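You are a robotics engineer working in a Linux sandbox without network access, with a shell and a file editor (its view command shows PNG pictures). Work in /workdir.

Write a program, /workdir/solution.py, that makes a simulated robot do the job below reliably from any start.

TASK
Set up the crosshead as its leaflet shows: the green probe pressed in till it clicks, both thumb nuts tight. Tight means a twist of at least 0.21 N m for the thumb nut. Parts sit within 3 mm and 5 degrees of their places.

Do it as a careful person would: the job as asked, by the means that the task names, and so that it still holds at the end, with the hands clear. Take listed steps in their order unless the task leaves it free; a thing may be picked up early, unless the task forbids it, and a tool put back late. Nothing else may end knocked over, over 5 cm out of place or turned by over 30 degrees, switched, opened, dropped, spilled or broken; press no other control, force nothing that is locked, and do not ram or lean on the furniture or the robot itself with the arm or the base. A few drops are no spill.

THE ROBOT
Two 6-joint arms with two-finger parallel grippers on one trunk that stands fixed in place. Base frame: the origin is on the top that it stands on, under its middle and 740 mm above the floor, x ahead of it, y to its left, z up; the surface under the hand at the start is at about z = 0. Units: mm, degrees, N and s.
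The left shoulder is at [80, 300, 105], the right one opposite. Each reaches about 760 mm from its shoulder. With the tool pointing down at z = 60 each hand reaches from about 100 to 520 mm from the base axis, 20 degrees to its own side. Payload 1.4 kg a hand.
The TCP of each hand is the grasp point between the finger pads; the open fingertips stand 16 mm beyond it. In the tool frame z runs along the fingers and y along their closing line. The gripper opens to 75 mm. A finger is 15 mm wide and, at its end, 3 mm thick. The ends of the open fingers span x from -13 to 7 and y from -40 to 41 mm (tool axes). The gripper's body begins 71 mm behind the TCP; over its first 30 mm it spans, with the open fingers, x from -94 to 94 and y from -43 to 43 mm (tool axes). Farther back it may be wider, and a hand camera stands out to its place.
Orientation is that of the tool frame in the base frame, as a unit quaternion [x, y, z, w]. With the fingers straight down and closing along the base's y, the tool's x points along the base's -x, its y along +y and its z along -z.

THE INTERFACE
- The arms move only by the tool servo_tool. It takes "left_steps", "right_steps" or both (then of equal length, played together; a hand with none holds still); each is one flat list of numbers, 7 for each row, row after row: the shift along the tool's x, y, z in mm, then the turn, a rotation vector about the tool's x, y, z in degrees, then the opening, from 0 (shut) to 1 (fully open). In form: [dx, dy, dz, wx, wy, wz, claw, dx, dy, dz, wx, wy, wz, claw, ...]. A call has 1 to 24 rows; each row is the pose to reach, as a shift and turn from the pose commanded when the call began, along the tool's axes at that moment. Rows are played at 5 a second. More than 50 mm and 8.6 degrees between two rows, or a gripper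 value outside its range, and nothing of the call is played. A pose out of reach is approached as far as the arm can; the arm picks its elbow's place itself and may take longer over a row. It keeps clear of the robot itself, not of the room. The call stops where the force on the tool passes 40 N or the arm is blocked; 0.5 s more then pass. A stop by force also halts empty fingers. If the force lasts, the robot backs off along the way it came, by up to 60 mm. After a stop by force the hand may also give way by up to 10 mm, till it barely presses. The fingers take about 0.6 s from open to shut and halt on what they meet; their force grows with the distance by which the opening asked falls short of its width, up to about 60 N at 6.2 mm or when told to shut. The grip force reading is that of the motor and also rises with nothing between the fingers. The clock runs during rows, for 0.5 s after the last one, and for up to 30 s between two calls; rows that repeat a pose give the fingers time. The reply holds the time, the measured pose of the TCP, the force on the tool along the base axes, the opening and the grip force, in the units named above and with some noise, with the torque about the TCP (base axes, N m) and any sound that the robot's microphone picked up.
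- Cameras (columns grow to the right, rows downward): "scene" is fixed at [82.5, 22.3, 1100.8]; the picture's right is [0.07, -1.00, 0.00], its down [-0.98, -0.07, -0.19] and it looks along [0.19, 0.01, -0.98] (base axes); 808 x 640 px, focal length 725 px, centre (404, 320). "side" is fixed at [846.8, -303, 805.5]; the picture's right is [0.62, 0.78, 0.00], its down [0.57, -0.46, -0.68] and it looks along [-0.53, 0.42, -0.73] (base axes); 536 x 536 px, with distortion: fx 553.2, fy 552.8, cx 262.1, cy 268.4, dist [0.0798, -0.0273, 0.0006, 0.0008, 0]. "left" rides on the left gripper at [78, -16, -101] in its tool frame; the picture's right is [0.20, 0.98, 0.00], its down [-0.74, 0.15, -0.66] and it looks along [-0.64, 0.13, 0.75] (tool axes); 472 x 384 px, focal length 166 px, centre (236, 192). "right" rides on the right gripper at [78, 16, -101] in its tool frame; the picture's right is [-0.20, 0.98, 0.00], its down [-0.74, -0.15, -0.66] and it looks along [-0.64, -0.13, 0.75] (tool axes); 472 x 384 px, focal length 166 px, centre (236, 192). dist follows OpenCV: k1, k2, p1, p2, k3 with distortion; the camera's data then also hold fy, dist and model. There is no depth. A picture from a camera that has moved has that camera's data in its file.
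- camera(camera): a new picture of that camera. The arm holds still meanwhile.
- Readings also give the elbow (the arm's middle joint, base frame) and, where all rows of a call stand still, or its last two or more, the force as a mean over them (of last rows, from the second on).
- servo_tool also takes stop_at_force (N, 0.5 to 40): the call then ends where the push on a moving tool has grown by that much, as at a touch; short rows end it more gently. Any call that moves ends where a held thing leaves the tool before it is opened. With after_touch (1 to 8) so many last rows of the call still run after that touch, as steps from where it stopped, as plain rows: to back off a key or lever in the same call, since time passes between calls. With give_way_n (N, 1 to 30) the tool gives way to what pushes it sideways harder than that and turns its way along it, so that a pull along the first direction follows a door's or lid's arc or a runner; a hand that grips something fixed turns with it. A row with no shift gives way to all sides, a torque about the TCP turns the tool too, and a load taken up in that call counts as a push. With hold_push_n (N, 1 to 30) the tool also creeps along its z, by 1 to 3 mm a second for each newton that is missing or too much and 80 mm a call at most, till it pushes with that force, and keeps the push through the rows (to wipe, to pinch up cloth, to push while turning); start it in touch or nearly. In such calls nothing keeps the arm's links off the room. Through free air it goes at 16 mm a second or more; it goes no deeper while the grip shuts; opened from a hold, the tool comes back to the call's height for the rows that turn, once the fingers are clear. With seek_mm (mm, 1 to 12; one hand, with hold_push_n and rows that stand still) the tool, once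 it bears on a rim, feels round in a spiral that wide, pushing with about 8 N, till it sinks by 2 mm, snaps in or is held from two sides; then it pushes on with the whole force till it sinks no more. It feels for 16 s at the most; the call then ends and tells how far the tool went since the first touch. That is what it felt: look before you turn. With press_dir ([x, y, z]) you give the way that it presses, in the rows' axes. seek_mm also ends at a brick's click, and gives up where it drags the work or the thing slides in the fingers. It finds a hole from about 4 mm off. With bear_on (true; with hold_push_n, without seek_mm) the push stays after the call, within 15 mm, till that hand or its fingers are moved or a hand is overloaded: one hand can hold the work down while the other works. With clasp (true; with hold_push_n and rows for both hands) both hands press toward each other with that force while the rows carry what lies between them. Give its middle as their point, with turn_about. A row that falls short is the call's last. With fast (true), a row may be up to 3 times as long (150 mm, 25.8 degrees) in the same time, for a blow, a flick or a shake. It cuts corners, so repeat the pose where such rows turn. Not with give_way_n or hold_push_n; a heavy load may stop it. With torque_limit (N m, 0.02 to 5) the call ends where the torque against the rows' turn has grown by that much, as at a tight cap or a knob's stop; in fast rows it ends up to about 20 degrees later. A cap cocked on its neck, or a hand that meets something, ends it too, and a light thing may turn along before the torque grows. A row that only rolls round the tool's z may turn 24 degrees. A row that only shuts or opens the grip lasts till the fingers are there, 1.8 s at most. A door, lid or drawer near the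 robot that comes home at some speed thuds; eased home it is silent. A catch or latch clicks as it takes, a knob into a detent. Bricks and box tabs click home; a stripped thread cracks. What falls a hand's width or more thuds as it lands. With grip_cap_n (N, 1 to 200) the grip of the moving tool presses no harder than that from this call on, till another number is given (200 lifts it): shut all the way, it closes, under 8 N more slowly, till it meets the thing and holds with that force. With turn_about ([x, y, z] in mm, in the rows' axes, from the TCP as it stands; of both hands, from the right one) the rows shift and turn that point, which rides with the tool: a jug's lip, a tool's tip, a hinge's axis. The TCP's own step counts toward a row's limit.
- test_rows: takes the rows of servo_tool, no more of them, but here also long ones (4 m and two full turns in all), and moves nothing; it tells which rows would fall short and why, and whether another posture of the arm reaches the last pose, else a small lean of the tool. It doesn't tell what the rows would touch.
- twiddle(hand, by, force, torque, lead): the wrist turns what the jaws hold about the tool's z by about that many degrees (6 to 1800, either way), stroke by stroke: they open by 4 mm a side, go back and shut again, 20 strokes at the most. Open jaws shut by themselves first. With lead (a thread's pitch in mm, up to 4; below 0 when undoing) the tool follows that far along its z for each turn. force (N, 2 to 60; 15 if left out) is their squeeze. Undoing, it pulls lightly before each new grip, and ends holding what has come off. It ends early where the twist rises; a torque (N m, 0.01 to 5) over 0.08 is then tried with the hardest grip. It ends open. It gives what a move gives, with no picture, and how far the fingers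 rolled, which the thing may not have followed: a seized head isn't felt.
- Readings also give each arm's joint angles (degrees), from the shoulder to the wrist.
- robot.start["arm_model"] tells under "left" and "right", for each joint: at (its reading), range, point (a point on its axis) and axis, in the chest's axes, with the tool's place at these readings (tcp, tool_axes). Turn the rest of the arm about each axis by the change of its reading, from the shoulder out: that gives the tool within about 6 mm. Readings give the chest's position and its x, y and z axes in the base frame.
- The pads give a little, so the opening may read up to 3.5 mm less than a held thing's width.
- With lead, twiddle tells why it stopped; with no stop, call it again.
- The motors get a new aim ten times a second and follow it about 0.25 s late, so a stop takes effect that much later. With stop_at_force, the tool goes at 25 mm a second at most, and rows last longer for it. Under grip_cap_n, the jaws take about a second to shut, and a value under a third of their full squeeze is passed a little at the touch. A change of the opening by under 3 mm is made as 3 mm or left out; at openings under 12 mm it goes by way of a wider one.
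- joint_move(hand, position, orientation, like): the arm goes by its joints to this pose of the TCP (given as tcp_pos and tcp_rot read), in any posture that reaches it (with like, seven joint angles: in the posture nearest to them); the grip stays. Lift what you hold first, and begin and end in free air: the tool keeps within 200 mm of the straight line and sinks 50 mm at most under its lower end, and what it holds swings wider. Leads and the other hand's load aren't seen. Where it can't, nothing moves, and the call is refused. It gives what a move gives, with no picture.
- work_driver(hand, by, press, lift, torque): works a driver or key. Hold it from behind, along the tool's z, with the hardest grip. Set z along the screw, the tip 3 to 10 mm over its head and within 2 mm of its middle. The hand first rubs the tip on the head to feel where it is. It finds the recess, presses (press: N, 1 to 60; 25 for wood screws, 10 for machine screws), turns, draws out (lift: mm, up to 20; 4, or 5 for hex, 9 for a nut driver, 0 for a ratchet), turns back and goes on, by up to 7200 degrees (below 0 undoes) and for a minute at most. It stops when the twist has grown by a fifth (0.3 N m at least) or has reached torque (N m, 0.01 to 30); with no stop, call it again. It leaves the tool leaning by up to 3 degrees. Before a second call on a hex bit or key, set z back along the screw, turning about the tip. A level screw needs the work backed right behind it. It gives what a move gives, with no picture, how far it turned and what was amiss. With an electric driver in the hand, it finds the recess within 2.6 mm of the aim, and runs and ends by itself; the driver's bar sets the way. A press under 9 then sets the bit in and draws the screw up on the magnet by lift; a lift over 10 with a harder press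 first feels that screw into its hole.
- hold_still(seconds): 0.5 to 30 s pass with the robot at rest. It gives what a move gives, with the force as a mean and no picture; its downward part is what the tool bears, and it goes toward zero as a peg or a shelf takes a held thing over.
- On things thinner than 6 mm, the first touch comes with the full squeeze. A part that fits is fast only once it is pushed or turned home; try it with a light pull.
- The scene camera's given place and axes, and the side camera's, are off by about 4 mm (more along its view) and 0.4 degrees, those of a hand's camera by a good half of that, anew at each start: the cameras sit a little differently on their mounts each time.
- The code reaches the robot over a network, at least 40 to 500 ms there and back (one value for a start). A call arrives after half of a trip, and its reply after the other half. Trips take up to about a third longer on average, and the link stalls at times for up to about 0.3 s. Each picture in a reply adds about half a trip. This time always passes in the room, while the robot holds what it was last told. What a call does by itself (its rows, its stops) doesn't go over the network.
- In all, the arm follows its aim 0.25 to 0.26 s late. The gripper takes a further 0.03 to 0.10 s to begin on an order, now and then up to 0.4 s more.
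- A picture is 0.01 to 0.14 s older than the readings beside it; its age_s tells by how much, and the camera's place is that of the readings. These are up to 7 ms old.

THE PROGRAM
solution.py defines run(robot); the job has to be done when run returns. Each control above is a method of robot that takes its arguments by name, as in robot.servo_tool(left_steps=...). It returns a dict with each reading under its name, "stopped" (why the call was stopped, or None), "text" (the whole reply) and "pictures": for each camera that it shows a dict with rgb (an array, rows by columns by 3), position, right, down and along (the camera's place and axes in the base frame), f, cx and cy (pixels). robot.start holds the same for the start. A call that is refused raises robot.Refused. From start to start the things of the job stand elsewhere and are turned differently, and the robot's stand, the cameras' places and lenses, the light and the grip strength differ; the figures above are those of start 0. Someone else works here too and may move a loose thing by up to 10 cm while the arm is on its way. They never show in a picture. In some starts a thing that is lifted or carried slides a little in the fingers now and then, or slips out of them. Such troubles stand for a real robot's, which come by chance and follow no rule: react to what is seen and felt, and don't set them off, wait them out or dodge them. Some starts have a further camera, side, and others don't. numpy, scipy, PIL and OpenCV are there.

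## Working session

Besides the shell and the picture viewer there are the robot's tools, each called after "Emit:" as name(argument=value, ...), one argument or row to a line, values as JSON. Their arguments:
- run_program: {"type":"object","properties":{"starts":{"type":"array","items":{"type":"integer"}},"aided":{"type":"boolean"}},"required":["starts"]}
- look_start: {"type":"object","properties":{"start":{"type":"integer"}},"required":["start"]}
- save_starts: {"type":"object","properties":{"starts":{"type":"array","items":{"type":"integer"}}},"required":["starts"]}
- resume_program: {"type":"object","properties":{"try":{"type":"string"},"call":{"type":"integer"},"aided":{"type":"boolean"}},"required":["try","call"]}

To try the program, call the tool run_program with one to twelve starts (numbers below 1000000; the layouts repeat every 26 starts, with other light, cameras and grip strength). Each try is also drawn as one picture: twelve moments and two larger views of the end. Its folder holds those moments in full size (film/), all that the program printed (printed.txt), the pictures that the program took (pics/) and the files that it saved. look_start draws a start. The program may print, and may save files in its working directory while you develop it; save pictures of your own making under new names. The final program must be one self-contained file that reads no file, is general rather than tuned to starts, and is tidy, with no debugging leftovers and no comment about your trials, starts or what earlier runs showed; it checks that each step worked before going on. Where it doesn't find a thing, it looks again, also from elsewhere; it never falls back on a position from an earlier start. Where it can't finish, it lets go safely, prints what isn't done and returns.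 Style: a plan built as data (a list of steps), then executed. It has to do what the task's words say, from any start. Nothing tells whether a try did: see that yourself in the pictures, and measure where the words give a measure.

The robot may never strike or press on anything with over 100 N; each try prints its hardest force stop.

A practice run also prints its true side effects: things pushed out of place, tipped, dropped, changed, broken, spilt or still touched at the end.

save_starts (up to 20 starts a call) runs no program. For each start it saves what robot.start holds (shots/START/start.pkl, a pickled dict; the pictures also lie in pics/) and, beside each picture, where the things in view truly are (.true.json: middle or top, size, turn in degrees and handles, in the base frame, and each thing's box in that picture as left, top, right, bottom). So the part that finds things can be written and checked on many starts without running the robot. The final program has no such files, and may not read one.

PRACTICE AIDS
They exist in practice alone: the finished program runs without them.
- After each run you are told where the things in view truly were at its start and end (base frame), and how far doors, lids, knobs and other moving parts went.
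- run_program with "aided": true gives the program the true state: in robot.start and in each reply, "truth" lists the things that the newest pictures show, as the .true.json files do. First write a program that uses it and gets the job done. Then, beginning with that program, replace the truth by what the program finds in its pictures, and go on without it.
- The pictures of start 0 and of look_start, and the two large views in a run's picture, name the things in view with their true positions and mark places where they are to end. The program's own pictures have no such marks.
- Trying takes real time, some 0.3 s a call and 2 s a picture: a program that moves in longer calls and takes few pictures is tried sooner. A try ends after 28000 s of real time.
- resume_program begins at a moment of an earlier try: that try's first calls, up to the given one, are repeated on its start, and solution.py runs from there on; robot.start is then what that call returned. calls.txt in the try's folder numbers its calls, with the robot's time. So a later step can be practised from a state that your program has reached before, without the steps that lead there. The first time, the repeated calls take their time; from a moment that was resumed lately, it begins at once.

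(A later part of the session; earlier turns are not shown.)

```bash
cd /workdir; cat src/i_job.py src/z_plan.py
```

```text
# ---------------------------------------------------------------- the job

PARKED = np.array([0.0, -15, 57, -30, 90, 0])  # upright over the base, out of the other arm's way
FOLDED = [np.array([swing, -35, 88, 81, 90, 0.0]) for swing in (-75, -140, 0)]  # close over the base, hiding little
PART_COUNTS = {"heater": 4, "collar": 2, "nut": 2}
EASY = 14.0         # the cost up to which a hold is taken without a closer search
SURE = 0.6          # the trust from which a part is not looked for any further
RAKE_LENGTH = 36.0


class Job:
    """What is known of the table, and the steps that can be done on it."""

    def __init__(self, robot):
        self.robot = robot
        self.arms = [Arm(robot, side) for side in ("left", "right")]
        self.things = [Thing("post", POST, np.eye(4), True)]
        self.things += [Thing("base", ARM_BASE, flat(*arm.chain.base[:2]), True) for arm in self.arms]
        self.block, self.table, self.doubts = None, None, []
        self.seated, self.turned, self.drag = {}, {}, {}

    def known(self, *kinds):
        return [t for t in self.things if t.kind in kinds]

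    def loose(self, kind):
        """The parts of a kind that are left to fit; one that sticks on the block goes before the others."""
        parts = [t for t in self.known(kind) if not t.fixed]
        return [t for t in parts if t.place[2] > 30] or [t for t in parts if t.trust > SURE] or parts

    def sure_of(self, kind):
        return any(t.trust > SURE for t in self.loose(kind))

    def others(self, *things):
        return [t for t in self.things if t not in things]

    def solids(self, *things):
        """What may stand between a hand camera and these things."""
        return [(t.shape, t.T) for t in self.known(*SHAPES, "block", "rack") if t not in things]

    def doubted(self, thing):
        """How often a close look has failed to find such a thing in this place."""
        return sum(t.kind == thing.kind and lying(t.T) == lying(thing.T) and norm(t.place - thing.place) < 25
                   for t in self.doubts)

    # ------------------------------------------------------------ keeping the arms out of the way

    def unfold(self):
        """Lifts both hands from where they start, swinging aside first if the leaflet is in the way."""
        view, maps = self.overview(self.robot.start["pictures"]["scene"])
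        leaflets = [Thing("leaflet", LEAFLET, T) for score, T in spot(view, maps, LEAFLET_LOOK, 1) if score > 0.85]
        for arm in self.arms:
            starts = [np.r_[arm.q[0] + swing, arm.q[1:]] for swing in (0, 7, -7)]
            ways = [[q, np.r_[q[0], -20, q[2:]], np.r_[q[0], FOLDED[0][1:]], FOLDED[0]] for q in starts]
            gaps = [clearance(arm.spheres(np.linspace(*way[:2], 20), OPENING), leaflets).min() for way in ways]
            dbg("unfold", gaps)
            arm.sweep(ways[np.minimum(gaps, 8).argmax()])

    def move(self, arm, goal, opening=None):
        """Brings an arm to a posture. It first rises to where its fingers have room, and only then sets them."""
        things, before = self.others(arm.held), arm.opening
        arm.opening = max(before, opening or 0)
        above = headroom(arm, arm.q, things)
        arm.opening = before
        if norm(above - arm.q) > 0:
            arm.sweep([above])
        arm.opening = min(opening or before, OPENING)
        arm.sweep(route(arm, goal, things))

    def travel(self, arm, T, opening=None):
        self.move(arm, arm.posture(T), opening)

    def clear_way(self, worker=None, posture=PARKED):
        """Parks the arms that do not work, the one that reaches out farther first."""
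        for arm in sorted(self.arms, key=lambda arm: -norm((arm.pose[:3, 3] - arm.chain.base)[:2]) + arm.pose[2, 3]):
            if arm is not worker and np.abs(arm.q - posture).max() > 4:
                self.move(arm, posture)

    # ------------------------------------------------------------ looking over the table

    def picture(self, camera):
        return self.robot.camera(camera=camera)["pictures"][camera]

    def colours(self, view):
        covered = []
        for arm in self.arms:
            shoulder, elbow, _, _ = arm.chain.links(arm.q)
            covered += [*arm.spheres(arm.q, arm.opening), *((*p, 50) for p in np.linspace(shoulder, elbow, 6))]
        return colour_maps(view, covered)

    def overview(self, picture, align=False):
        """The view of a fixed camera and its colour maps; `align` corrects the camera's place by the block."""
        view = View(picture, camera_pose(picture))
        if align:
            T = self.block.T
            fit = search_shape(view, BLOCK, T, np.array([20, 20, 5, 0, 0, 1]), shifts(T, 30, 2), reaches=(4, 3, 2, 1.5))
            view.T = (T @ inverse(fit.T) if fit.agreement > 0.5 else np.eye(4)) @ view.T
        return view, self.colours(view)

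    def overviews(self):
        """Views of the table from the fixed cameras with the arms here and there, and how far each is trusted."""
        for posture in FOLDED:
            self.clear_way(posture=posture)
            view, maps = self.overview(self.picture("scene"))
            if posture is FOLDED[0]:
                self.table = view, maps["table"].copy()
            yield view, maps, 1.0
            if "side" in self.robot.start["pictures"] and self.block and posture is FOLDED[1]:
                yield *self.overview(self.picture("side"), align=True), 0.8

    def close_views(self):
        """Views of the table from the hands' cameras."""
        for arm in self.arms:
            self.clear_way(arm)
            for reach, headings in ((400, range(-80, 81, 32)), (200, range(80, -81, -40))):
                for heading in np.array(headings, float):
                    place = arm.chain.base * (1, 1, 0) + about(2, heading) @ (reach, 0, 160)
                    q = arm.posture(pose(tool_turn(reach / 20, heading), place))
                    if arm.chain.slack(q) < 2 or norm((place - self.block.place)[:2]) > 420:
                        continue
                    if min(clearance(arm.spheres(q, OPENING), self.things), arm.chain.self_gap(q)) > 25:
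                        self.move(arm, q)
                        view = arm.look()
                        yield view, self.colours(view), 0.8

    def find_fixtures(self):
        """Finds the block, the probe's rack and the leaflet."""
        for view, maps, _ in self.overviews():
            for _, T in spot(view, maps, BLOCK_LOOK, 1) if self.block is None else ():
                fits = [fit_shape(view, BLOCK, T @ flat(0, 0, yaw), np.array([5, 5, 0, 0, 0, 4]), reaches=(4, 3, 2, 1.5))
                        for yaw in (0, 90, 180, 270)]
                darkness = [sample(maps["hole"], view.project(carry(f.T, (*PROBE_HOLE, TOP)))[None])[0] for f in fits]
                dbg("block", [f.agreement for f in fits], darkness)
                fit = fits[int(np.argmax([f.agreement + 0.2 * dark for f, dark in zip(fits, darkness)]))]
                if fit.agreement > 0.5:
                    self.block = Thing("block", BLOCK, fit.T, True)
                    self.things.append(self.block)
            for look, shape in ((RACK_LOOK, RACK), (LEAFLET_LOOK, LEAFLET)):
                for score, T in spot(view, maps, look, 1) if not self.known(look.kind) else ():
                    dbg(look.kind, score, T[:2, 3], bearing(T[:, 0]))
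                    self.things += [Thing(look.kind, shape, T, True)] * int(score > 0.55)
            if len(self.known("block", "rack", "leaflet")) == 3:
                break
        if self.block is None:
            raise Trouble("the crosshead's block is not in sight")

    def candidates(self, view, maps, kinds):
        """What may be loose parts in a view."""
        furniture = [t for t in self.things if t.fixed and t.kind != "rack"]
        for thing in furniture:
            blank(view, maps, thing)
        return [part for part in spot_parts(view, maps, kinds, self.solids())
                if min(norm((part.place - arm.chain.base)[:2]) for arm in self.arms) < 850
                and min(t.shape.distance(carry(inverse(t.T), part.place + 5 * UP)) for t in furniture) > 0]

    def gather(self, views, seen, found, kept):
        """Takes in view after view; after each it notes the likeliest parts so far and yields the least trust in them."""
        missing = {kind: PART_COUNTS.get(kind, 1) - sum(t.kind == kind for t in kept) for kind in SHAPES}
        for view, maps, trust in views:
            self.things, chosen = kept, []
            seen.append((view, maps))
            for part in self.candidates(view, maps, [kind for kind in SHAPES if missing[kind]]):
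                part.trust *= trust * 0.4 ** self.doubted(part)
                found.append(part)
            for part in sorted(found, key=lambda t: -t.trust):
                wanted = part.trust > 0.25 and sum(t.kind == part.kind for t in chosen) < missing[part.kind]
                if wanted and not any(overlap(t, part) for t in chosen):
                    chosen += [part] * all(not shows_bare(*other, part, self.solids()) for other in seen)
            self.things = kept + chosen
            dbg("found", len(chosen), "of", sum(missing.values()), *[(t.kind, round(float(t.trust), 2), t.place[:2].round().tolist()) for t in chosen])
            yield min([t.trust for t in chosen], default=1) * (len(chosen) == sum(missing.values()))

    def find_parts(self, needed=None):
        """Looks for the loose parts anew, from one place after another while some are missing or doubtful.

        The hands go searching only for the kind that is needed now.
        """
        notes = [], [], [t for t in self.things if t.fixed or t.place[2] > 30]
        any(trust > SURE for trust in self.gather(self.overviews(), *notes))
        if needed and not self.sure_of(needed):
            any(self.sure_of(needed) for _ in self.gather(self.close_views(), *notes))

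    # ------------------------------------------------------------ looking closely

    def locate(self, arm, view, thing, span):
        """Fits a thing's edges to a hand camera's view, searching `span` mm round its known place."""
        hiders = self.solids(thing, arm.held)
        hiders += [(arm.held.shape, arm.pose @ arm.grip)] if arm.held else []
        step = max(norm(view.T[:3, 3] - carry(thing.T, thing.shape.middle)) / view.focal[0], span / 24)
        yaws = (-4, 0, 4) if span > 10 and not is_round(thing) else (0,)
        if thing is self.block:
            spread, plane = np.array([span] * 3 + [span / 6] * 2 + [4]), view.T
        else:
            spread, plane = np.array([span, span, min(span, 8), 1, 1, 4]), view.T if span < 20 else np.eye(4)
        fit = search_shape(view, thing.shape, thing.T, spread, shifts(thing.T, span, step, yaws, plane), others=hiders,
                           pivot=level(thing.T), reaches=(4, 3, 2, 1.5, 1.5) if span > 30 else (3, 2, 1.5, 1.5))
        dbg_fit("locate " + thing.kind, view, thing.shape, fit, hiders)
        return fit

    def viewpoints(self, arm, point, distances):
        """Safe postures from which the hand camera sees a point."""
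        R = tool_turn(np.array([5.0, 20, 35, 50])[:, None], np.arange(0, 360, 20.0)).reshape(-1, 1, 3, 3)
        aims = lattice((15, 70), (-35, 35), distances)
        q = arm.posture(pose(R, point - (R @ aims[..., None])[..., 0])).reshape(-1, 6)
        q = q[(arm.chain.slack(q) > 6) & (arm.chain.self_gap(q) > 25)]
        return q[clearance(arm.spheres(q, OPENING) + (0, 0, 0, arm.doubt), self.things) > 32]

    def calibrate(self, side):
        """Learns how an arm truly moves from views of the block."""
        arm, top = next(arm for arm in self.arms if arm.side == side), carry(self.block.T, TOP * UP)
        self.clear_way(arm)
        visited, mounted = [arm.posture(T) for T in arm.failures], False
        for _ in range(9):
            options = self.viewpoints(arm, top, (130, 180))
            if len(options) < 12:
                options = self.viewpoints(arm, top, (130, 180, 230, 280, 330))
            if not len(options) or len(arm.sightings) >= 6:
                break
            apart = norm((options[:, None] - (visited or [np.median(options, 0)])) * (2, 1.5, 1, 1, 1, 0.5), axis=-1).min(1)
            visited.append(options[apart.argmax() if visited else apart.argmin()])
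            self.move(arm, visited[-1])
            view = arm.look()
            mounted = mounted or arm.find_mount(view)
            for span in (15, 40) if arm.sightings else (40, 70, 110):
                fit = self.locate(arm, view, self.block, span)
                if fit.agreement > 0.55:
                    arm.calibrate(view, self.block, fit)
                    dbg("calibrated", arm.side, mounted, arm.offsets, 100 * (arm.gains - 1), untwist(arm.stand), arm.mount[:3, 3])
                    break
        if len(arm.sightings) < 3:
            raise Trouble(f"the {side} hand's camera does not find the block")

    def see_block(self, arm, learn=True):
        """A view from the hand, and where the block stands for this arm in this posture."""
        view = arm.look()
        fit = self.locate(arm, view, self.block, 6)
        if fit.agreement > 0.5 and learn:
            arm.calibrate(view, self.block, fit)
            fit = self.locate(arm, view, self.block, 3)
        return view, fit.T if fit.agreement > 0.5 else self.block.T

    def sight(self, arm, thing, landmark, span):
        """Looks at a loose part and notes where it stands."""
        view = arm.look()
        fit = self.locate(arm, view, thing, span)
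        if fit.agreement < 0.6:
            fit = max(fit, self.locate(arm, view, thing, 1.4 * span + 6), key=lambda f: f.agreement)
        if fit.agreement < 0.52:
            self.things.remove(thing)
            self.doubts.append(thing)
            raise Trouble(f"the {thing.kind} is not where it was seen")
        seen = inverse(view.T) @ fit.T
        arm.calibrate(view, landmark, fit)
        spread = np.array([10, 10, 0.3, 0, 0, 0 if is_round(thing) else 6])
        fit = fit_shape(view, thing.shape, thing.T, spread, level(thing.T), view.T @ seen, self.solids(thing))
        dbg("sighted", thing.kind, (view.T @ seen)[:3, 3], fit.T[:3, 3], fit.agreement)
        thing.T, thing.trust = raised(fit.T, thing.place[2] - fit.T[2, 3]), 1.0

    def in_sight(self, arm, q, thing):
        """Whether the hand's camera has a free view of a thing, for many postures."""
        cameras, top = arm.forward(q) @ arm.mount, thing.place + 15 * UP
        x, y, z = (inverse(cameras) @ np.r_[thing.place, 1]).T[:3]
        rays = top + np.linspace(0.1, 1, 15)[:, None] * (cameras[:, None, :3, 3] - top)
        free = clearance(np.concatenate([rays, 0 * rays[..., :1]], -1), self.known("leaflet", "block")) > 3
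        return (y > -0.9 * z) & (np.abs(x) < z) & (free | (thing.place[2] > 30)), y < -0.25 * z

    def close_in(self, arm, thing, aim, opening, rise):
        """Brings the hand over a part, looking from a little way off and from there; aim() is its pose at the part."""
< truncated lines 268-394 >
...withdraw(rise)

    def set_down(self, arm, seat=None):
        """Stands the held part on a free place, if a seat is given on one from where it goes there with ease."""
        thing, rise = arm.held, lift_height(arm.held)
        places = thing.place[None] if thing.kind == "probe" else self.free_places(thing)
        places = places[norm(places - arm.chain.base, axis=1) < 690][:60]
        banked, sides = lattice(BANKS[:3], BANKS, [0]), [LYING, LYING @ flat(0, 0, 180)]
        choices = [([STANDING], 0 * banked[:1]), ([STANDING], banked)]
        if thing.kind == "heater":
            choices[1:] = (sides, 0 * banked[:1]), (sides, banked)
        for rests, leans in choices:
            rests = (pose(about(2, np.arange(0, 360, 20.0)))[:, None] @ rests).reshape(-1, 1, 4, 4)
            ways = rests @ pose(Rotation.from_rotvec(leans, degrees=True).as_matrix())
            stands = pose(p=places[:, None, None]) @ ways
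            costs = rate(arm, stands @ inverse(arm.grip), GRIPS[thing.kind][0] + 8, rise, self.others(thing))
            costs += norm(leans, axis=1) / 2
            if np.isfinite(costs.min()):
                break
        options, rated = stands[costs < costs.min() + 4], []
        for T in (T for T in options[::len(options) // 30 + 1] if arm.reaches(T @ inverse(arm.grip))):
            thing.T = at_rest(T)
            onward = seat and self.best_hold([thing], seat, fine=False)
            rated.append((onward.cost if onward else 99 * bool(seat), len(rated), T))
            if rated[-1][0] < 9:
                break
        if not rated:
            raise Trouble(f"no place to set the {thing.kind} down")
        T = min(rated)[2]
        dbg("set down", T[:3, 3], bearing(T[:, 0]), [r[0] for r in rated])
        self.travel(arm, raised(T, rise) @ inverse(arm.grip))
        self.check_grip(arm, arm.look())
        arm.settle(raised(T, rise - 8) @ inverse(arm.grip), arm.grip[:3, 3])
        arm.line(raised(T, 4) @ inverse(arm.grip), 6)
        arm.line(raised(T, -3) @ inverse(arm.grip), 2, free=False)
        arm.bear(carry(arm.pose, TIP * UP) * (1, 1, 0), 1.5)
        thing.T = at_rest(shifted(T, (arm.foot - T[:3, 3]) * (1, 1, 0)))
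        self.let_go(arm, thing.kind, rise)

    def rake(self, thing):
        """Draws a part that no hand can take toward an arm, with the shut fingertips behind it."""
        others, radius, options = self.others(thing), thing.shape.radius, []
        tilts, rolls = np.arange(35, 68, 2.5)[:, None, None], np.array([-90.0, -75, -60, 60, 75, 90])
        for arm, slant in itertools.product(self.arms, (0, 15, -15, 30, -30)):
            heading = bearing(thing.place - arm.chain.base) + slant
            pull = -about(2, heading)[:, 0]
            R = (tool_turn(tilts, heading + np.arange(-30, 31, 5.0)[:, None]) @ about(2, rolls)).reshape(-1, 3, 3)
            track = thing.place * (1, 1, 0) + np.linspace(0, RAKE_LENGTH, 3)[:, None] * pull
            tools = pose(R, (track - (radius + 5) * pull + 8 * UP)[:, None] - R @ (TIP * UP))
            costs, apart = rate(arm, tools, 0, 22, others), 3 - np.einsum("aij,bij->ab", R, R)
            before, after = costs[[0, 2], None] + np.where(apart < 0.1, 60 * apart, np.inf)
            totals = before.min(1) + costs[1] + after.min(1)
            middle = totals.argmin()
            way = tools[range(3), (before[middle].argmin(), middle, after[middle].argmin())]
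            if clearance(np.c_[track + (radius + 1) * UP, [radius] * 3], others) > 0:
                options.append((totals[middle] + abs(slant) / 10, arm, inverse(thing.T) @ way))
        cost, arm, way = min(options, key=lambda o: o[0], default=(np.inf,) * 3)
        if np.isinf(cost):
            self.doubts.append(thing)
            raise Trouble(f"the {thing.kind} is out of reach")
        dbg("rake", arm.side, cost, *(thing.T @ way)[:, :3, 2], (thing.T @ way)[0, :3, 1], [o[0] for o in options])
        rise = max(thing.shape.height + 8, 22)
        self.close_in(arm, thing, lambda: thing.T @ way[0], 20, rise)
        arm.set_opening(0, grip_cap_n=10)
        arm.settle(raised(thing.T @ way[0], rise - 6), tolerance=1.5)
        for T in thing.T @ way:
            arm.line(T, 3, free=False)
            dbg("raking", untwist(inverse(T) @ arm.pose), arm.load(arm.pose[:3, 3]))
        arm.withdraw(rise + 5)
        self.find_parts(thing.kind)

    def reach_for(self, seat):
        """The hold by which a part goes to its seat. A part that has none is first brought to a better place."""
        for moves in range(7):
            things = self.loose(seat.kind)
            if not things:
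                raise Trouble(f"no {seat.kind} is in sight")
            direct = self.choose(things, seat)
            if direct and (direct.cost < 1.5 * EASY or seat.kind == "probe" or moves > 3):
                return direct
            relay = self.choose(things)
            if direct and (not relay or direct.cost < relay.cost + 12):
                return direct
            if relay:
                self.take(relay)
                self.set_down(relay.arm, seat)
            else:
                self.rake(things[0])
        raise Trouble(f"no way to bring the {seat.kind} to its seat")

    def fit(self, seat):
        """Takes a part, sets it in its seat and sees that it sits there."""
        hold = self.reach_for(seat)
        arm, thing = hold.arm, hold.thing
        self.take(hold)
        try:
            Insertion(self, seat, hold).run()
        except Trouble:
            if arm.held or norm(arm.foot - seat.frame(self.block.T)[:3, 3]) > seat.rise + 15:
                raise
        thing.T, self.seated[seat] = raised(seat.frame(self.block.T), seat.rest), thing
        self.let_go(arm, seat.kind, seat.rise - seat.rest + 5)
        if (height := self.confirm(arm, seat, seat.rest)) > seat.rest + 3.5:
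            self.seated.pop(seat).T = raised(seat.frame(self.block.T), height)
            raise Trouble(f"the {seat.kind} stands too high")
        thing.fixed, self.turned[seat] = True, 0

    def pushing(self, seat):
        """The arm, and its tool's pose in the seat's frame, that push a part's top straight down with shut fingertips."""
        frame, options = seat.frame(self.block.T), []
        top = carry(frame, SHAPES[seat.kind].height * UP)
        for arm in self.arms:
            R = tool_turn(np.arange(-5, 36, 5.0)[:, None], bearing(top - arm.chain.base))
            R = (R @ about(2, np.arange(-115, 116, 5.0))).reshape(-1, 3, 3)
            lowest_point = TIP * UP - (5, 2.5, 0) * np.tanh(R[:, 2] / 0.2)
            tools = pose(R, top - np.einsum("nij,nj->ni", R, lowest_point))
            costs = rate(arm, tools, 0, 30, self.others(self.seated[seat])) + 12 * norm(R[:, :2, 2], axis=1)
            costs += np.maximum(12 - arm.chain.slack(arm.posture(tools)), 0)
            costs += np.nan_to_num(np.maximum(10 - arm.chain.self_gap(arm.posture(raised(tools, -60))), 0) / 2, nan=20)
            options.append((costs.min(), arm, inverse(frame) @ tools[costs.argmin()]))
        cost, arm, tool = min(options, key=lambda o: o[0])
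        if np.isinf(cost):
            raise Trouble(f"no hand gets at the {seat.kind}'s top")
        dbg("pushing", arm.side, cost, arm.posture(frame @ tool), (frame @ tool)[:3, 2])
        return arm, tool

    def press(self, seat):
        """Presses a part home, harder and harder till it clicks."""
        if not any(arm.sounds & CLICKS for arm in self.arms):
            arm, tool = self.pushing(seat)
            self.clear_way(arm)
            self.travel(arm, raised(seat.frame(self.block.T) @ tool, seat.rest + 20), 30)
            frame = raised(seat.frame(self.see_block(arm)[1]), seat.rest)
            arm.set_opening(0, grip_cap_n=30)
            arm.settle(raised(frame @ tool, 4))
            arm.line(raised(frame @ tool, -3), 2, free=False)
            top = carry(frame, SHAPES[seat.kind].height * UP)
            for force in (*range(6, 32, 4), *range(33, 52, 3)):
                if arm.sounds & CLICKS or arm.bear(top, force):
                    break
                dbg("pressed", force, carry(arm.pose, TIP * UP) - top, arm.load(top), arm.force)
            if not arm.guessing:
                arm.bear(top, 1)
            arm.withdraw(35)
            arm.set_opening(30)
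            if not arm.sounds & CLICKS and self.confirm(arm, seat, 0) > 2:
                raise Trouble(f"the {seat.kind} does not click")
        self.seated[seat].T = seat.frame(self.block.T)

    # ------------------------------------------------------------ turning the nuts

    def strokes(self, seat):
        """The arm, the tilt and the headings, clockwise, of the longest stroke that turns a nut."""
        place, tilts, found = seat.frame(self.block.T)[:3, 3] - NUT_GRIP * UP, np.arange(-10, 46, 5.0), []
        for arm in self.arms:
            headings = bearing(place - arm.chain.base) + np.arange(110, -111, -5.0)
            costs = rate(arm, grasp("nut", place, tilts[:, None], headings), 46, 4, self.others(self.seated[seat]))
            for tilt, row in zip(tilts, costs):
                for able, run in itertools.groupby(zip(row < 12, headings), key=lambda pair: pair[0]):
                    run = [heading for _, heading in run]
                    found += [(min(5 * len(run), 165) - 2 * abs(tilt), arm, tilt, run)] * int(able and len(run) > 6)
        if not found:
            raise Trouble("no way to turn the nut")
        _, arm, tilt, run = max(found, key=lambda f: f[0])
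        spare = max(len(run) - 33, 0) // 2
        return arm, tilt, run[spare], run[-1 - spare]

    def straddle(self, seat):
        """Sets open fingers round a nut."""
        arm, tilt, first, last = self.strokes(seat)
        dbg("strokes", arm.side, tilt, first, last)
        self.clear_way(arm)
        middle = (first + last) / 2
        above = raised(grasp("nut", seat.frame(self.block.T)[:3, 3], tilt + np.arange(0, 25, 5.0), middle), 23)
        self.travel(arm, above[np.argmax(arm.chain.slack(arm.posture(above)) > 3)], 46)
        place = seat.frame(self.see_block(arm)[1])[:3, 3] - NUT_GRIP * UP
        arm.line(grasp("nut", place, tilt, middle), 6)
        return Wrench(arm, place, tilt, first, last)

    def run_down(self, seat):
        """Screws a nut down till it almost touches, so that the plate stays level."""
        wrench, needed = self.straddle(seat), (seat.rest - 0.5) / PITCH * 360
        while (left := needed - self.turned[seat]) > 10 and wrench.regrip(20):
            self.turned[seat] += max(wrench.turn(left, 14), 10)
            self.drag.setdefault(seat, []).append(wrench.twist)
            dbg("stroke", self.turned[seat], wrench.arm.width, wrench.twist, wrench.arm.reply[wrench.arm.side + "_wrist_torque"][2])
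        self.seated[seat].T = seat.frame(self.block.T)
        wrench.leave()
        if (height := self.confirm(wrench.arm, seat, 0)) > 4:
            self.turned[seat] = (seat.rest - height) / PITCH * 360
            raise Trouble("the nut has not run down")

    def tighten(self, seat):
        """Turns a nut on till it holds the full twist without giving way."""
        wrench, drag = self.straddle(seat), np.clip(np.median(self.drag[seat]), 0.05, 0.2)
        for _ in range(20):
            if wrench.tighten(drag):
                return wrench.leave()
        raise Trouble("the nut does not come tight")

    # ------------------------------------------------------------ running the plan

    def free_hands(self, seat=None):
        """Sets down what a hand still holds, and draws the open hands up from the work."""
        for arm in self.arms:
            if arm.pose[2, 3] > 270 and not arm.held:
                continue
            arm.failures.append(arm.pose)
            if arm.held and arm.width > GRIPS[arm.held.kind][0] - 6:
                arm.withdraw(45)
                self.set_down(arm, seat)
            else:
                arm.held = None
                arm.set_opening(arm.width + 14)
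                arm.withdraw(40)

    def perform(self, step):
        """Does a step; after trouble it frees the hands, looks again and tries anew. Returns what stood in the way."""
        seat, trouble = next((a for a in step.arguments if isinstance(a, Seat)), None), None
        for _ in range(10):
            try:
                if trouble and self.block:
                    self.free_hands(seat)
                    if seat and seat not in self.seated:
                        self.find_parts(seat.kind)
                if seat and seat not in self.seated and step.action is not Job.fit:
                    self.fit(seat)
                step.action(self, *step.arguments)
                return None
            except (Trouble, self.robot.Refused, ValueError) as error:
                dbg("TROUBLE", error, *[__import__("traceback").format_exc()] * isinstance(error, ValueError))
                trouble = str(error)
        return trouble

    def withdraw(self):
        """Leaves the table with empty hands, as far as that can be done safely."""
        for action in (self.free_hands, self.clear_way):
            with contextlib.suppress(Trouble, self.robot.Refused, ValueError):
                action()
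# ---------------------------------------------------------------- the plan


@dataclass(frozen=True)
class Step:
    title: str
    action: object
    arguments: tuple = ()


def fitting(*seats):
    return [Step(f"fit the {seat.kind}", Job.fit, (seat,)) for seat in seats]


PROBE = Seat("probe", (*PROBE_HOLE, 46), 24, 35, 15)
NUTS = [Seat("nut", (x, y, 140), 10, 22, 7) for x, y in STUDS]
PLAN = [
    Step("lift the hands", Job.unfold),
    Step("find the crosshead", Job.find_fixtures),
    Step("find the parts", Job.find_parts),
    *(Step(f"calibrate the {side} arm", Job.calibrate, (side,)) for side in ("right", "left")),
    *fitting(Seat("sleeve", (0, 0, 40), 30, 42),
             Seat("guider", (0, 0, 68.5), 11.5, 24),
             Seat("ring", (0, 0, 80), 8.5, 40),
             Seat("carrier", (0, 0, 90), 6, 32),
             Seat("die", (0, 0, 104), 8, 20),
             *(Seat("heater", (x, y, 32.5), 37.5, 49) for x, y in HEATER_HOLES),
             PROBE),
    Step("press the probe in", Job.press, (PROBE,)),
    *fitting(Seat("plate", (0, 0, 121), 29, 40),
             *(Seat("collar", (x, y, 131), 19, 30) for x, y in STUDS)),
    *(step for nut in NUTS for step in (*fitting(nut), Step("run the nut down", Job.run_down, (nut,)))),
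    *(Step("tighten the nut", Job.tighten, (nut,)) for nut in (NUTS[1], NUTS[0], NUTS[1])),
    Step("clear the hands", Job.clear_way),
]


def run(robot):
    job = Job(robot)
    for done, step in enumerate(PLAN):
        if trouble := job.perform(step):
            job.withdraw()
            print(f"Stopped: {trouble}. Not done: {', '.join(left.title for left in PLAN[done:])}.")
            return
    print("The crosshead is set up.")
```

```bash
cd /workdir; sed -n 266,396p src/i_job.py
```

```text
    def close_in(self, arm, thing, aim, opening, rise):
        """Brings the hand over a part, looking from a little way off and from there; aim() is its pose at the part."""
        self.clear_way(arm)
        landmark, span = Thing(thing.kind, thing.shape, level(thing.T)), 45 if self.doubted(thing) else 26
        offsets = [radius * side + up * UP for up in (95, 75, 55) for radius in (70, 40) for side in spokes(8)]
        postures = arm.posture(pose(p=np.array(offsets)) @ aim())
        postures = postures[(arm.chain.slack(postures) > 3) & (arm.chain.self_gap(postures) > 25)]
        free, off_fingers = self.in_sight(arm, postures, thing)
        for q in postures[free & off_fingers & (clearance(arm.spheres(postures, OPENING), self.things) > 22)][:1]:
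            self.move(arm, q, OPENING)
            self.sight(arm, thing, landmark, span)
            span = 7
        self.travel(arm, raised(aim(), rise), opening)
        if span > 7 or self.in_sight(arm, arm.q[None], thing)[0].all():
            self.sight(arm, thing, landmark, span)

    def check_grip(self, arm, view, floor=None):
        """Sees how the part lies in the fingers; `floor` is the height that its foot rests on, if it does."""
        T, shape, ray = arm.pose @ arm.grip, arm.held.shape, unit(arm.foot - view.T[:3, 3])
        view.hiders, others = [(Jaws(GRIPS[arm.held.kind][0] + 3), arm.pose)], self.solids(arm.held)
        pivot, spread = pose(T[:3, :3], carry(arm.pose, (TIP - 3) * UP)), np.array([2.5, 0.7, 1, 0.5, 0.7, 0.5])
        if floor is not None and ray[2] < -0.3:
            pivot = T = shifted(T, ray * np.clip((floor - arm.foot[2]) / ray[2], -6, 6))
            spread = np.array([3, 0.7, 0.1, 0.5, 1, 0.5])
        fit = search_shape(view, shape, T, spread, shifts(T, 3.2, 0.8), pivot=pivot, others=others)
        dbg_fit("grip " + arm.held.kind, view, shape, fit, others)
        if fit.agreement < 0.6 and floor is None:
            slides = np.array([pivot @ twist((x, 0, z, 0, turn, 0)) @ inverse(pivot) @ T
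                               for x, z, turn in lattice(range(-8, 9), range(-9, 10), range(-24, 25, 4))])
            slid = search_shape(view, shape, T, np.array([4, 1, 4, 1, 10, 1]), slides, tries=5, pivot=pivot, others=others)
            dbg_fit("slid " + arm.held.kind, view, shape, slid, others)
            fit = slid if slid.agreement > max(fit.agreement + 0.22, 0.65) else fit
        arm.grip = inverse(arm.pose) @ (fit.T if fit.agreement > 0.45 else T)

    def inspect(self, arm, seat, expected):
        """How well the part shows over its seat, and how high."""
        view, block = self.see_block(arm, learn=False)
        shape, frame, hiders = SHAPES[seat.kind], seat.frame(block), self.solids(self.seated[seat])
        fits = [fit_shape(view, shape, raised(frame, height), np.array([0.4, 0.4, 1.5, 0.3, 0.3, 0.5]), others=hiders)
                for height in np.arange(expected % 3, seat.entry + 3, 3.0)]
        heights = np.array([fit.T[2, 3] - frame[2, 3] for fit in fits])
        best = np.argmax([fit.agreement for fit in fits] - 0.12 * (np.abs(heights - expected) > 3))
        dbg_fit("inspect " + seat.kind, view, shape, fits[best], hiders)
        dbg("verified", seat.kind, fits[best].agreement, fits[best].count, heights[best] - expected, [f.agreement for f in fits])
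        return fits[best].agreement, heights[best]

    def confirm(self, arm, seat, expected):
        """How high over its seat the part stands, seen from elsewhere if need be. A part that is gone is loose again."""
        (agreement, height), visited = self.inspect(arm, seat, expected), [arm.q]
        while agreement < 0.5 and len(visited) < 4:
            options = self.viewpoints(arm, seat.frame(self.block.T)[:3, 3] + 15 * UP, (110, 150))
            options = options[norm(options[:, None] - visited, axis=-1).min(1) > 40]
            if not len(options):
                break
            steepness = -(arm.forward(options) @ arm.mount)[:, 2, 2]
            visited.append(options[np.argmin(norm(options - arm.q, axis=1) - 150 * steepness)])
            self.move(arm, visited[-1], OPENING)
            agreement, height = max((agreement, height), self.inspect(arm, seat, expected))
        if agreement < 0.38:
            self.things.remove(self.seated.pop(seat))
            raise Trouble(f"the {seat.kind} is not in its seat")
        return height if agreement >= 0.5 else expected

    # ------------------------------------------------------------ choosing holds

    def best_hold(self, things, seat, fine):
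        """The best way to take one of some like parts and, if a seat is given, to bring it there."""
        kind, step, options = things[0].kind, 5.0 if fine else 10.0, []
        flat_out = not seat and any(lying(t.T) for t in things)
        width, (holds, awkward) = GRIPS[kind][0], grips(kind, fine, bool(seat), flat_out)
        banks = BANKS if fine and not seat and kind != "probe" else (0,)
        for arm in self.arms:
            puts = [Site(arm, stances(Thing(kind, SHAPES[kind], raised(seat.frame(self.block.T), seat.rest)), step), holds,
                         width + 8, seat.rise - seat.rest, self.others(*things * (len(things) == 1)))] if seat else []
            for thing in things:
                take = Site(arm, stances(thing, step, banks), holds, width + 16, lift_height(thing), self.others(thing))
                options.append((arm, thing, [take, *puts]))
        for _ in range(60):
            totals = np.array([awkward + sum(site.costs.min(1) for site in sites) for _, _, sites in options])
            best, grip = np.unravel_index(totals.argmin(), totals.shape)
            if np.isinf(totals[best, grip]):
                break
            arm, thing, sites = options[best]
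            stands = [site.stance(grip) for site in sites]
            if all(stand is not None for stand in stands):
                return Hold(totals[best, grip], arm, thing, holds[grip], *stands)
        return None

    def choose(self, things, seat=None):
        hold = self.best_hold(things, seat, fine=False)
        return hold if hold and hold.cost < EASY else self.best_hold(things, seat, fine=True)

    def free_places(self, thing):
        """Bare places on the table; the roomy ones near the block come first."""
        places = lattice(range(130, 560, 30), range(-540, 541, 30), [0])
        view, bare = self.table
        ring = places[:, None] + circles(0, 0, thing.shape.radius, thing.shape.radius + 20)
        places = places[sample(bare, view.project(ring)).min(1) > 0.6]
        room = np.min([t.shape.distance(carry(inverse(t.T), places + 5 * UP)) for t in self.others(thing)], 0)
        room -= thing.shape.radius
        order = np.argsort(norm(places - self.block.place, axis=1) - 3 * np.minimum(room, 80))
        return places[order[room[order] > 25]]

    # ------------------------------------------------------------ taking and placing

    def take(self, hold):
        arm, thing = hold.arm, hold.thing
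        width, rise = GRIPS[thing.kind][0], lift_height(thing)
        dbg("hold", thing.kind, arm.side, hold.cost, "tilt", round(np.degrees(np.arctan2(hold.grip[0, 2], -hold.grip[2, 2]))), carry(hold.grip, TIP * UP), *[round(bearing(s[:, 1]) - 90) for s in (hold.take, hold.put) if s is not None], "bank", hold.take[2, 1])
        stance = inverse(thing.T) @ hold.take
        self.close_in(arm, thing, lambda: holding(thing.T @ stance, hold.grip), width + 16, rise)
        T = holding(thing.T @ stance, hold.grip)
        arm.settle(raised(T, rise - 6), tolerance=1.5)
        arm.line(raised(T, 4), 6)
        arm.settle(T, tolerance=1)
        dbg("at grasp", untwist(inverse(T) @ arm.pose), arm.force)
        arm.set_opening(0, grip_cap_n=200)
        dbg("shut", arm.width, arm.reply[arm.side + "_finger_force"], untwist(inverse(T) @ arm.pose), arm.force)
        if not width - 4.5 < arm.width < width + 1.5:
            raise Trouble(f"the fingers missed the {thing.kind}")
        grip = inverse(arm.pose) @ thing.T @ stance
        arm.held, arm.grip = thing, shifted(grip, (0, -carry(grip, GRIPS[thing.kind][1] * UP)[1], 0))
        arm.line(raised(arm.pose, rise), 8)
        self.check_grip(arm, arm.look())

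    def let_go(self, arm, kind, rise):
        arm.held = None
        arm.set_opening(GRIPS[kind][0] + 8)
        arm.withdraw(rise)

    def set_down(self, arm, seat=None):
```

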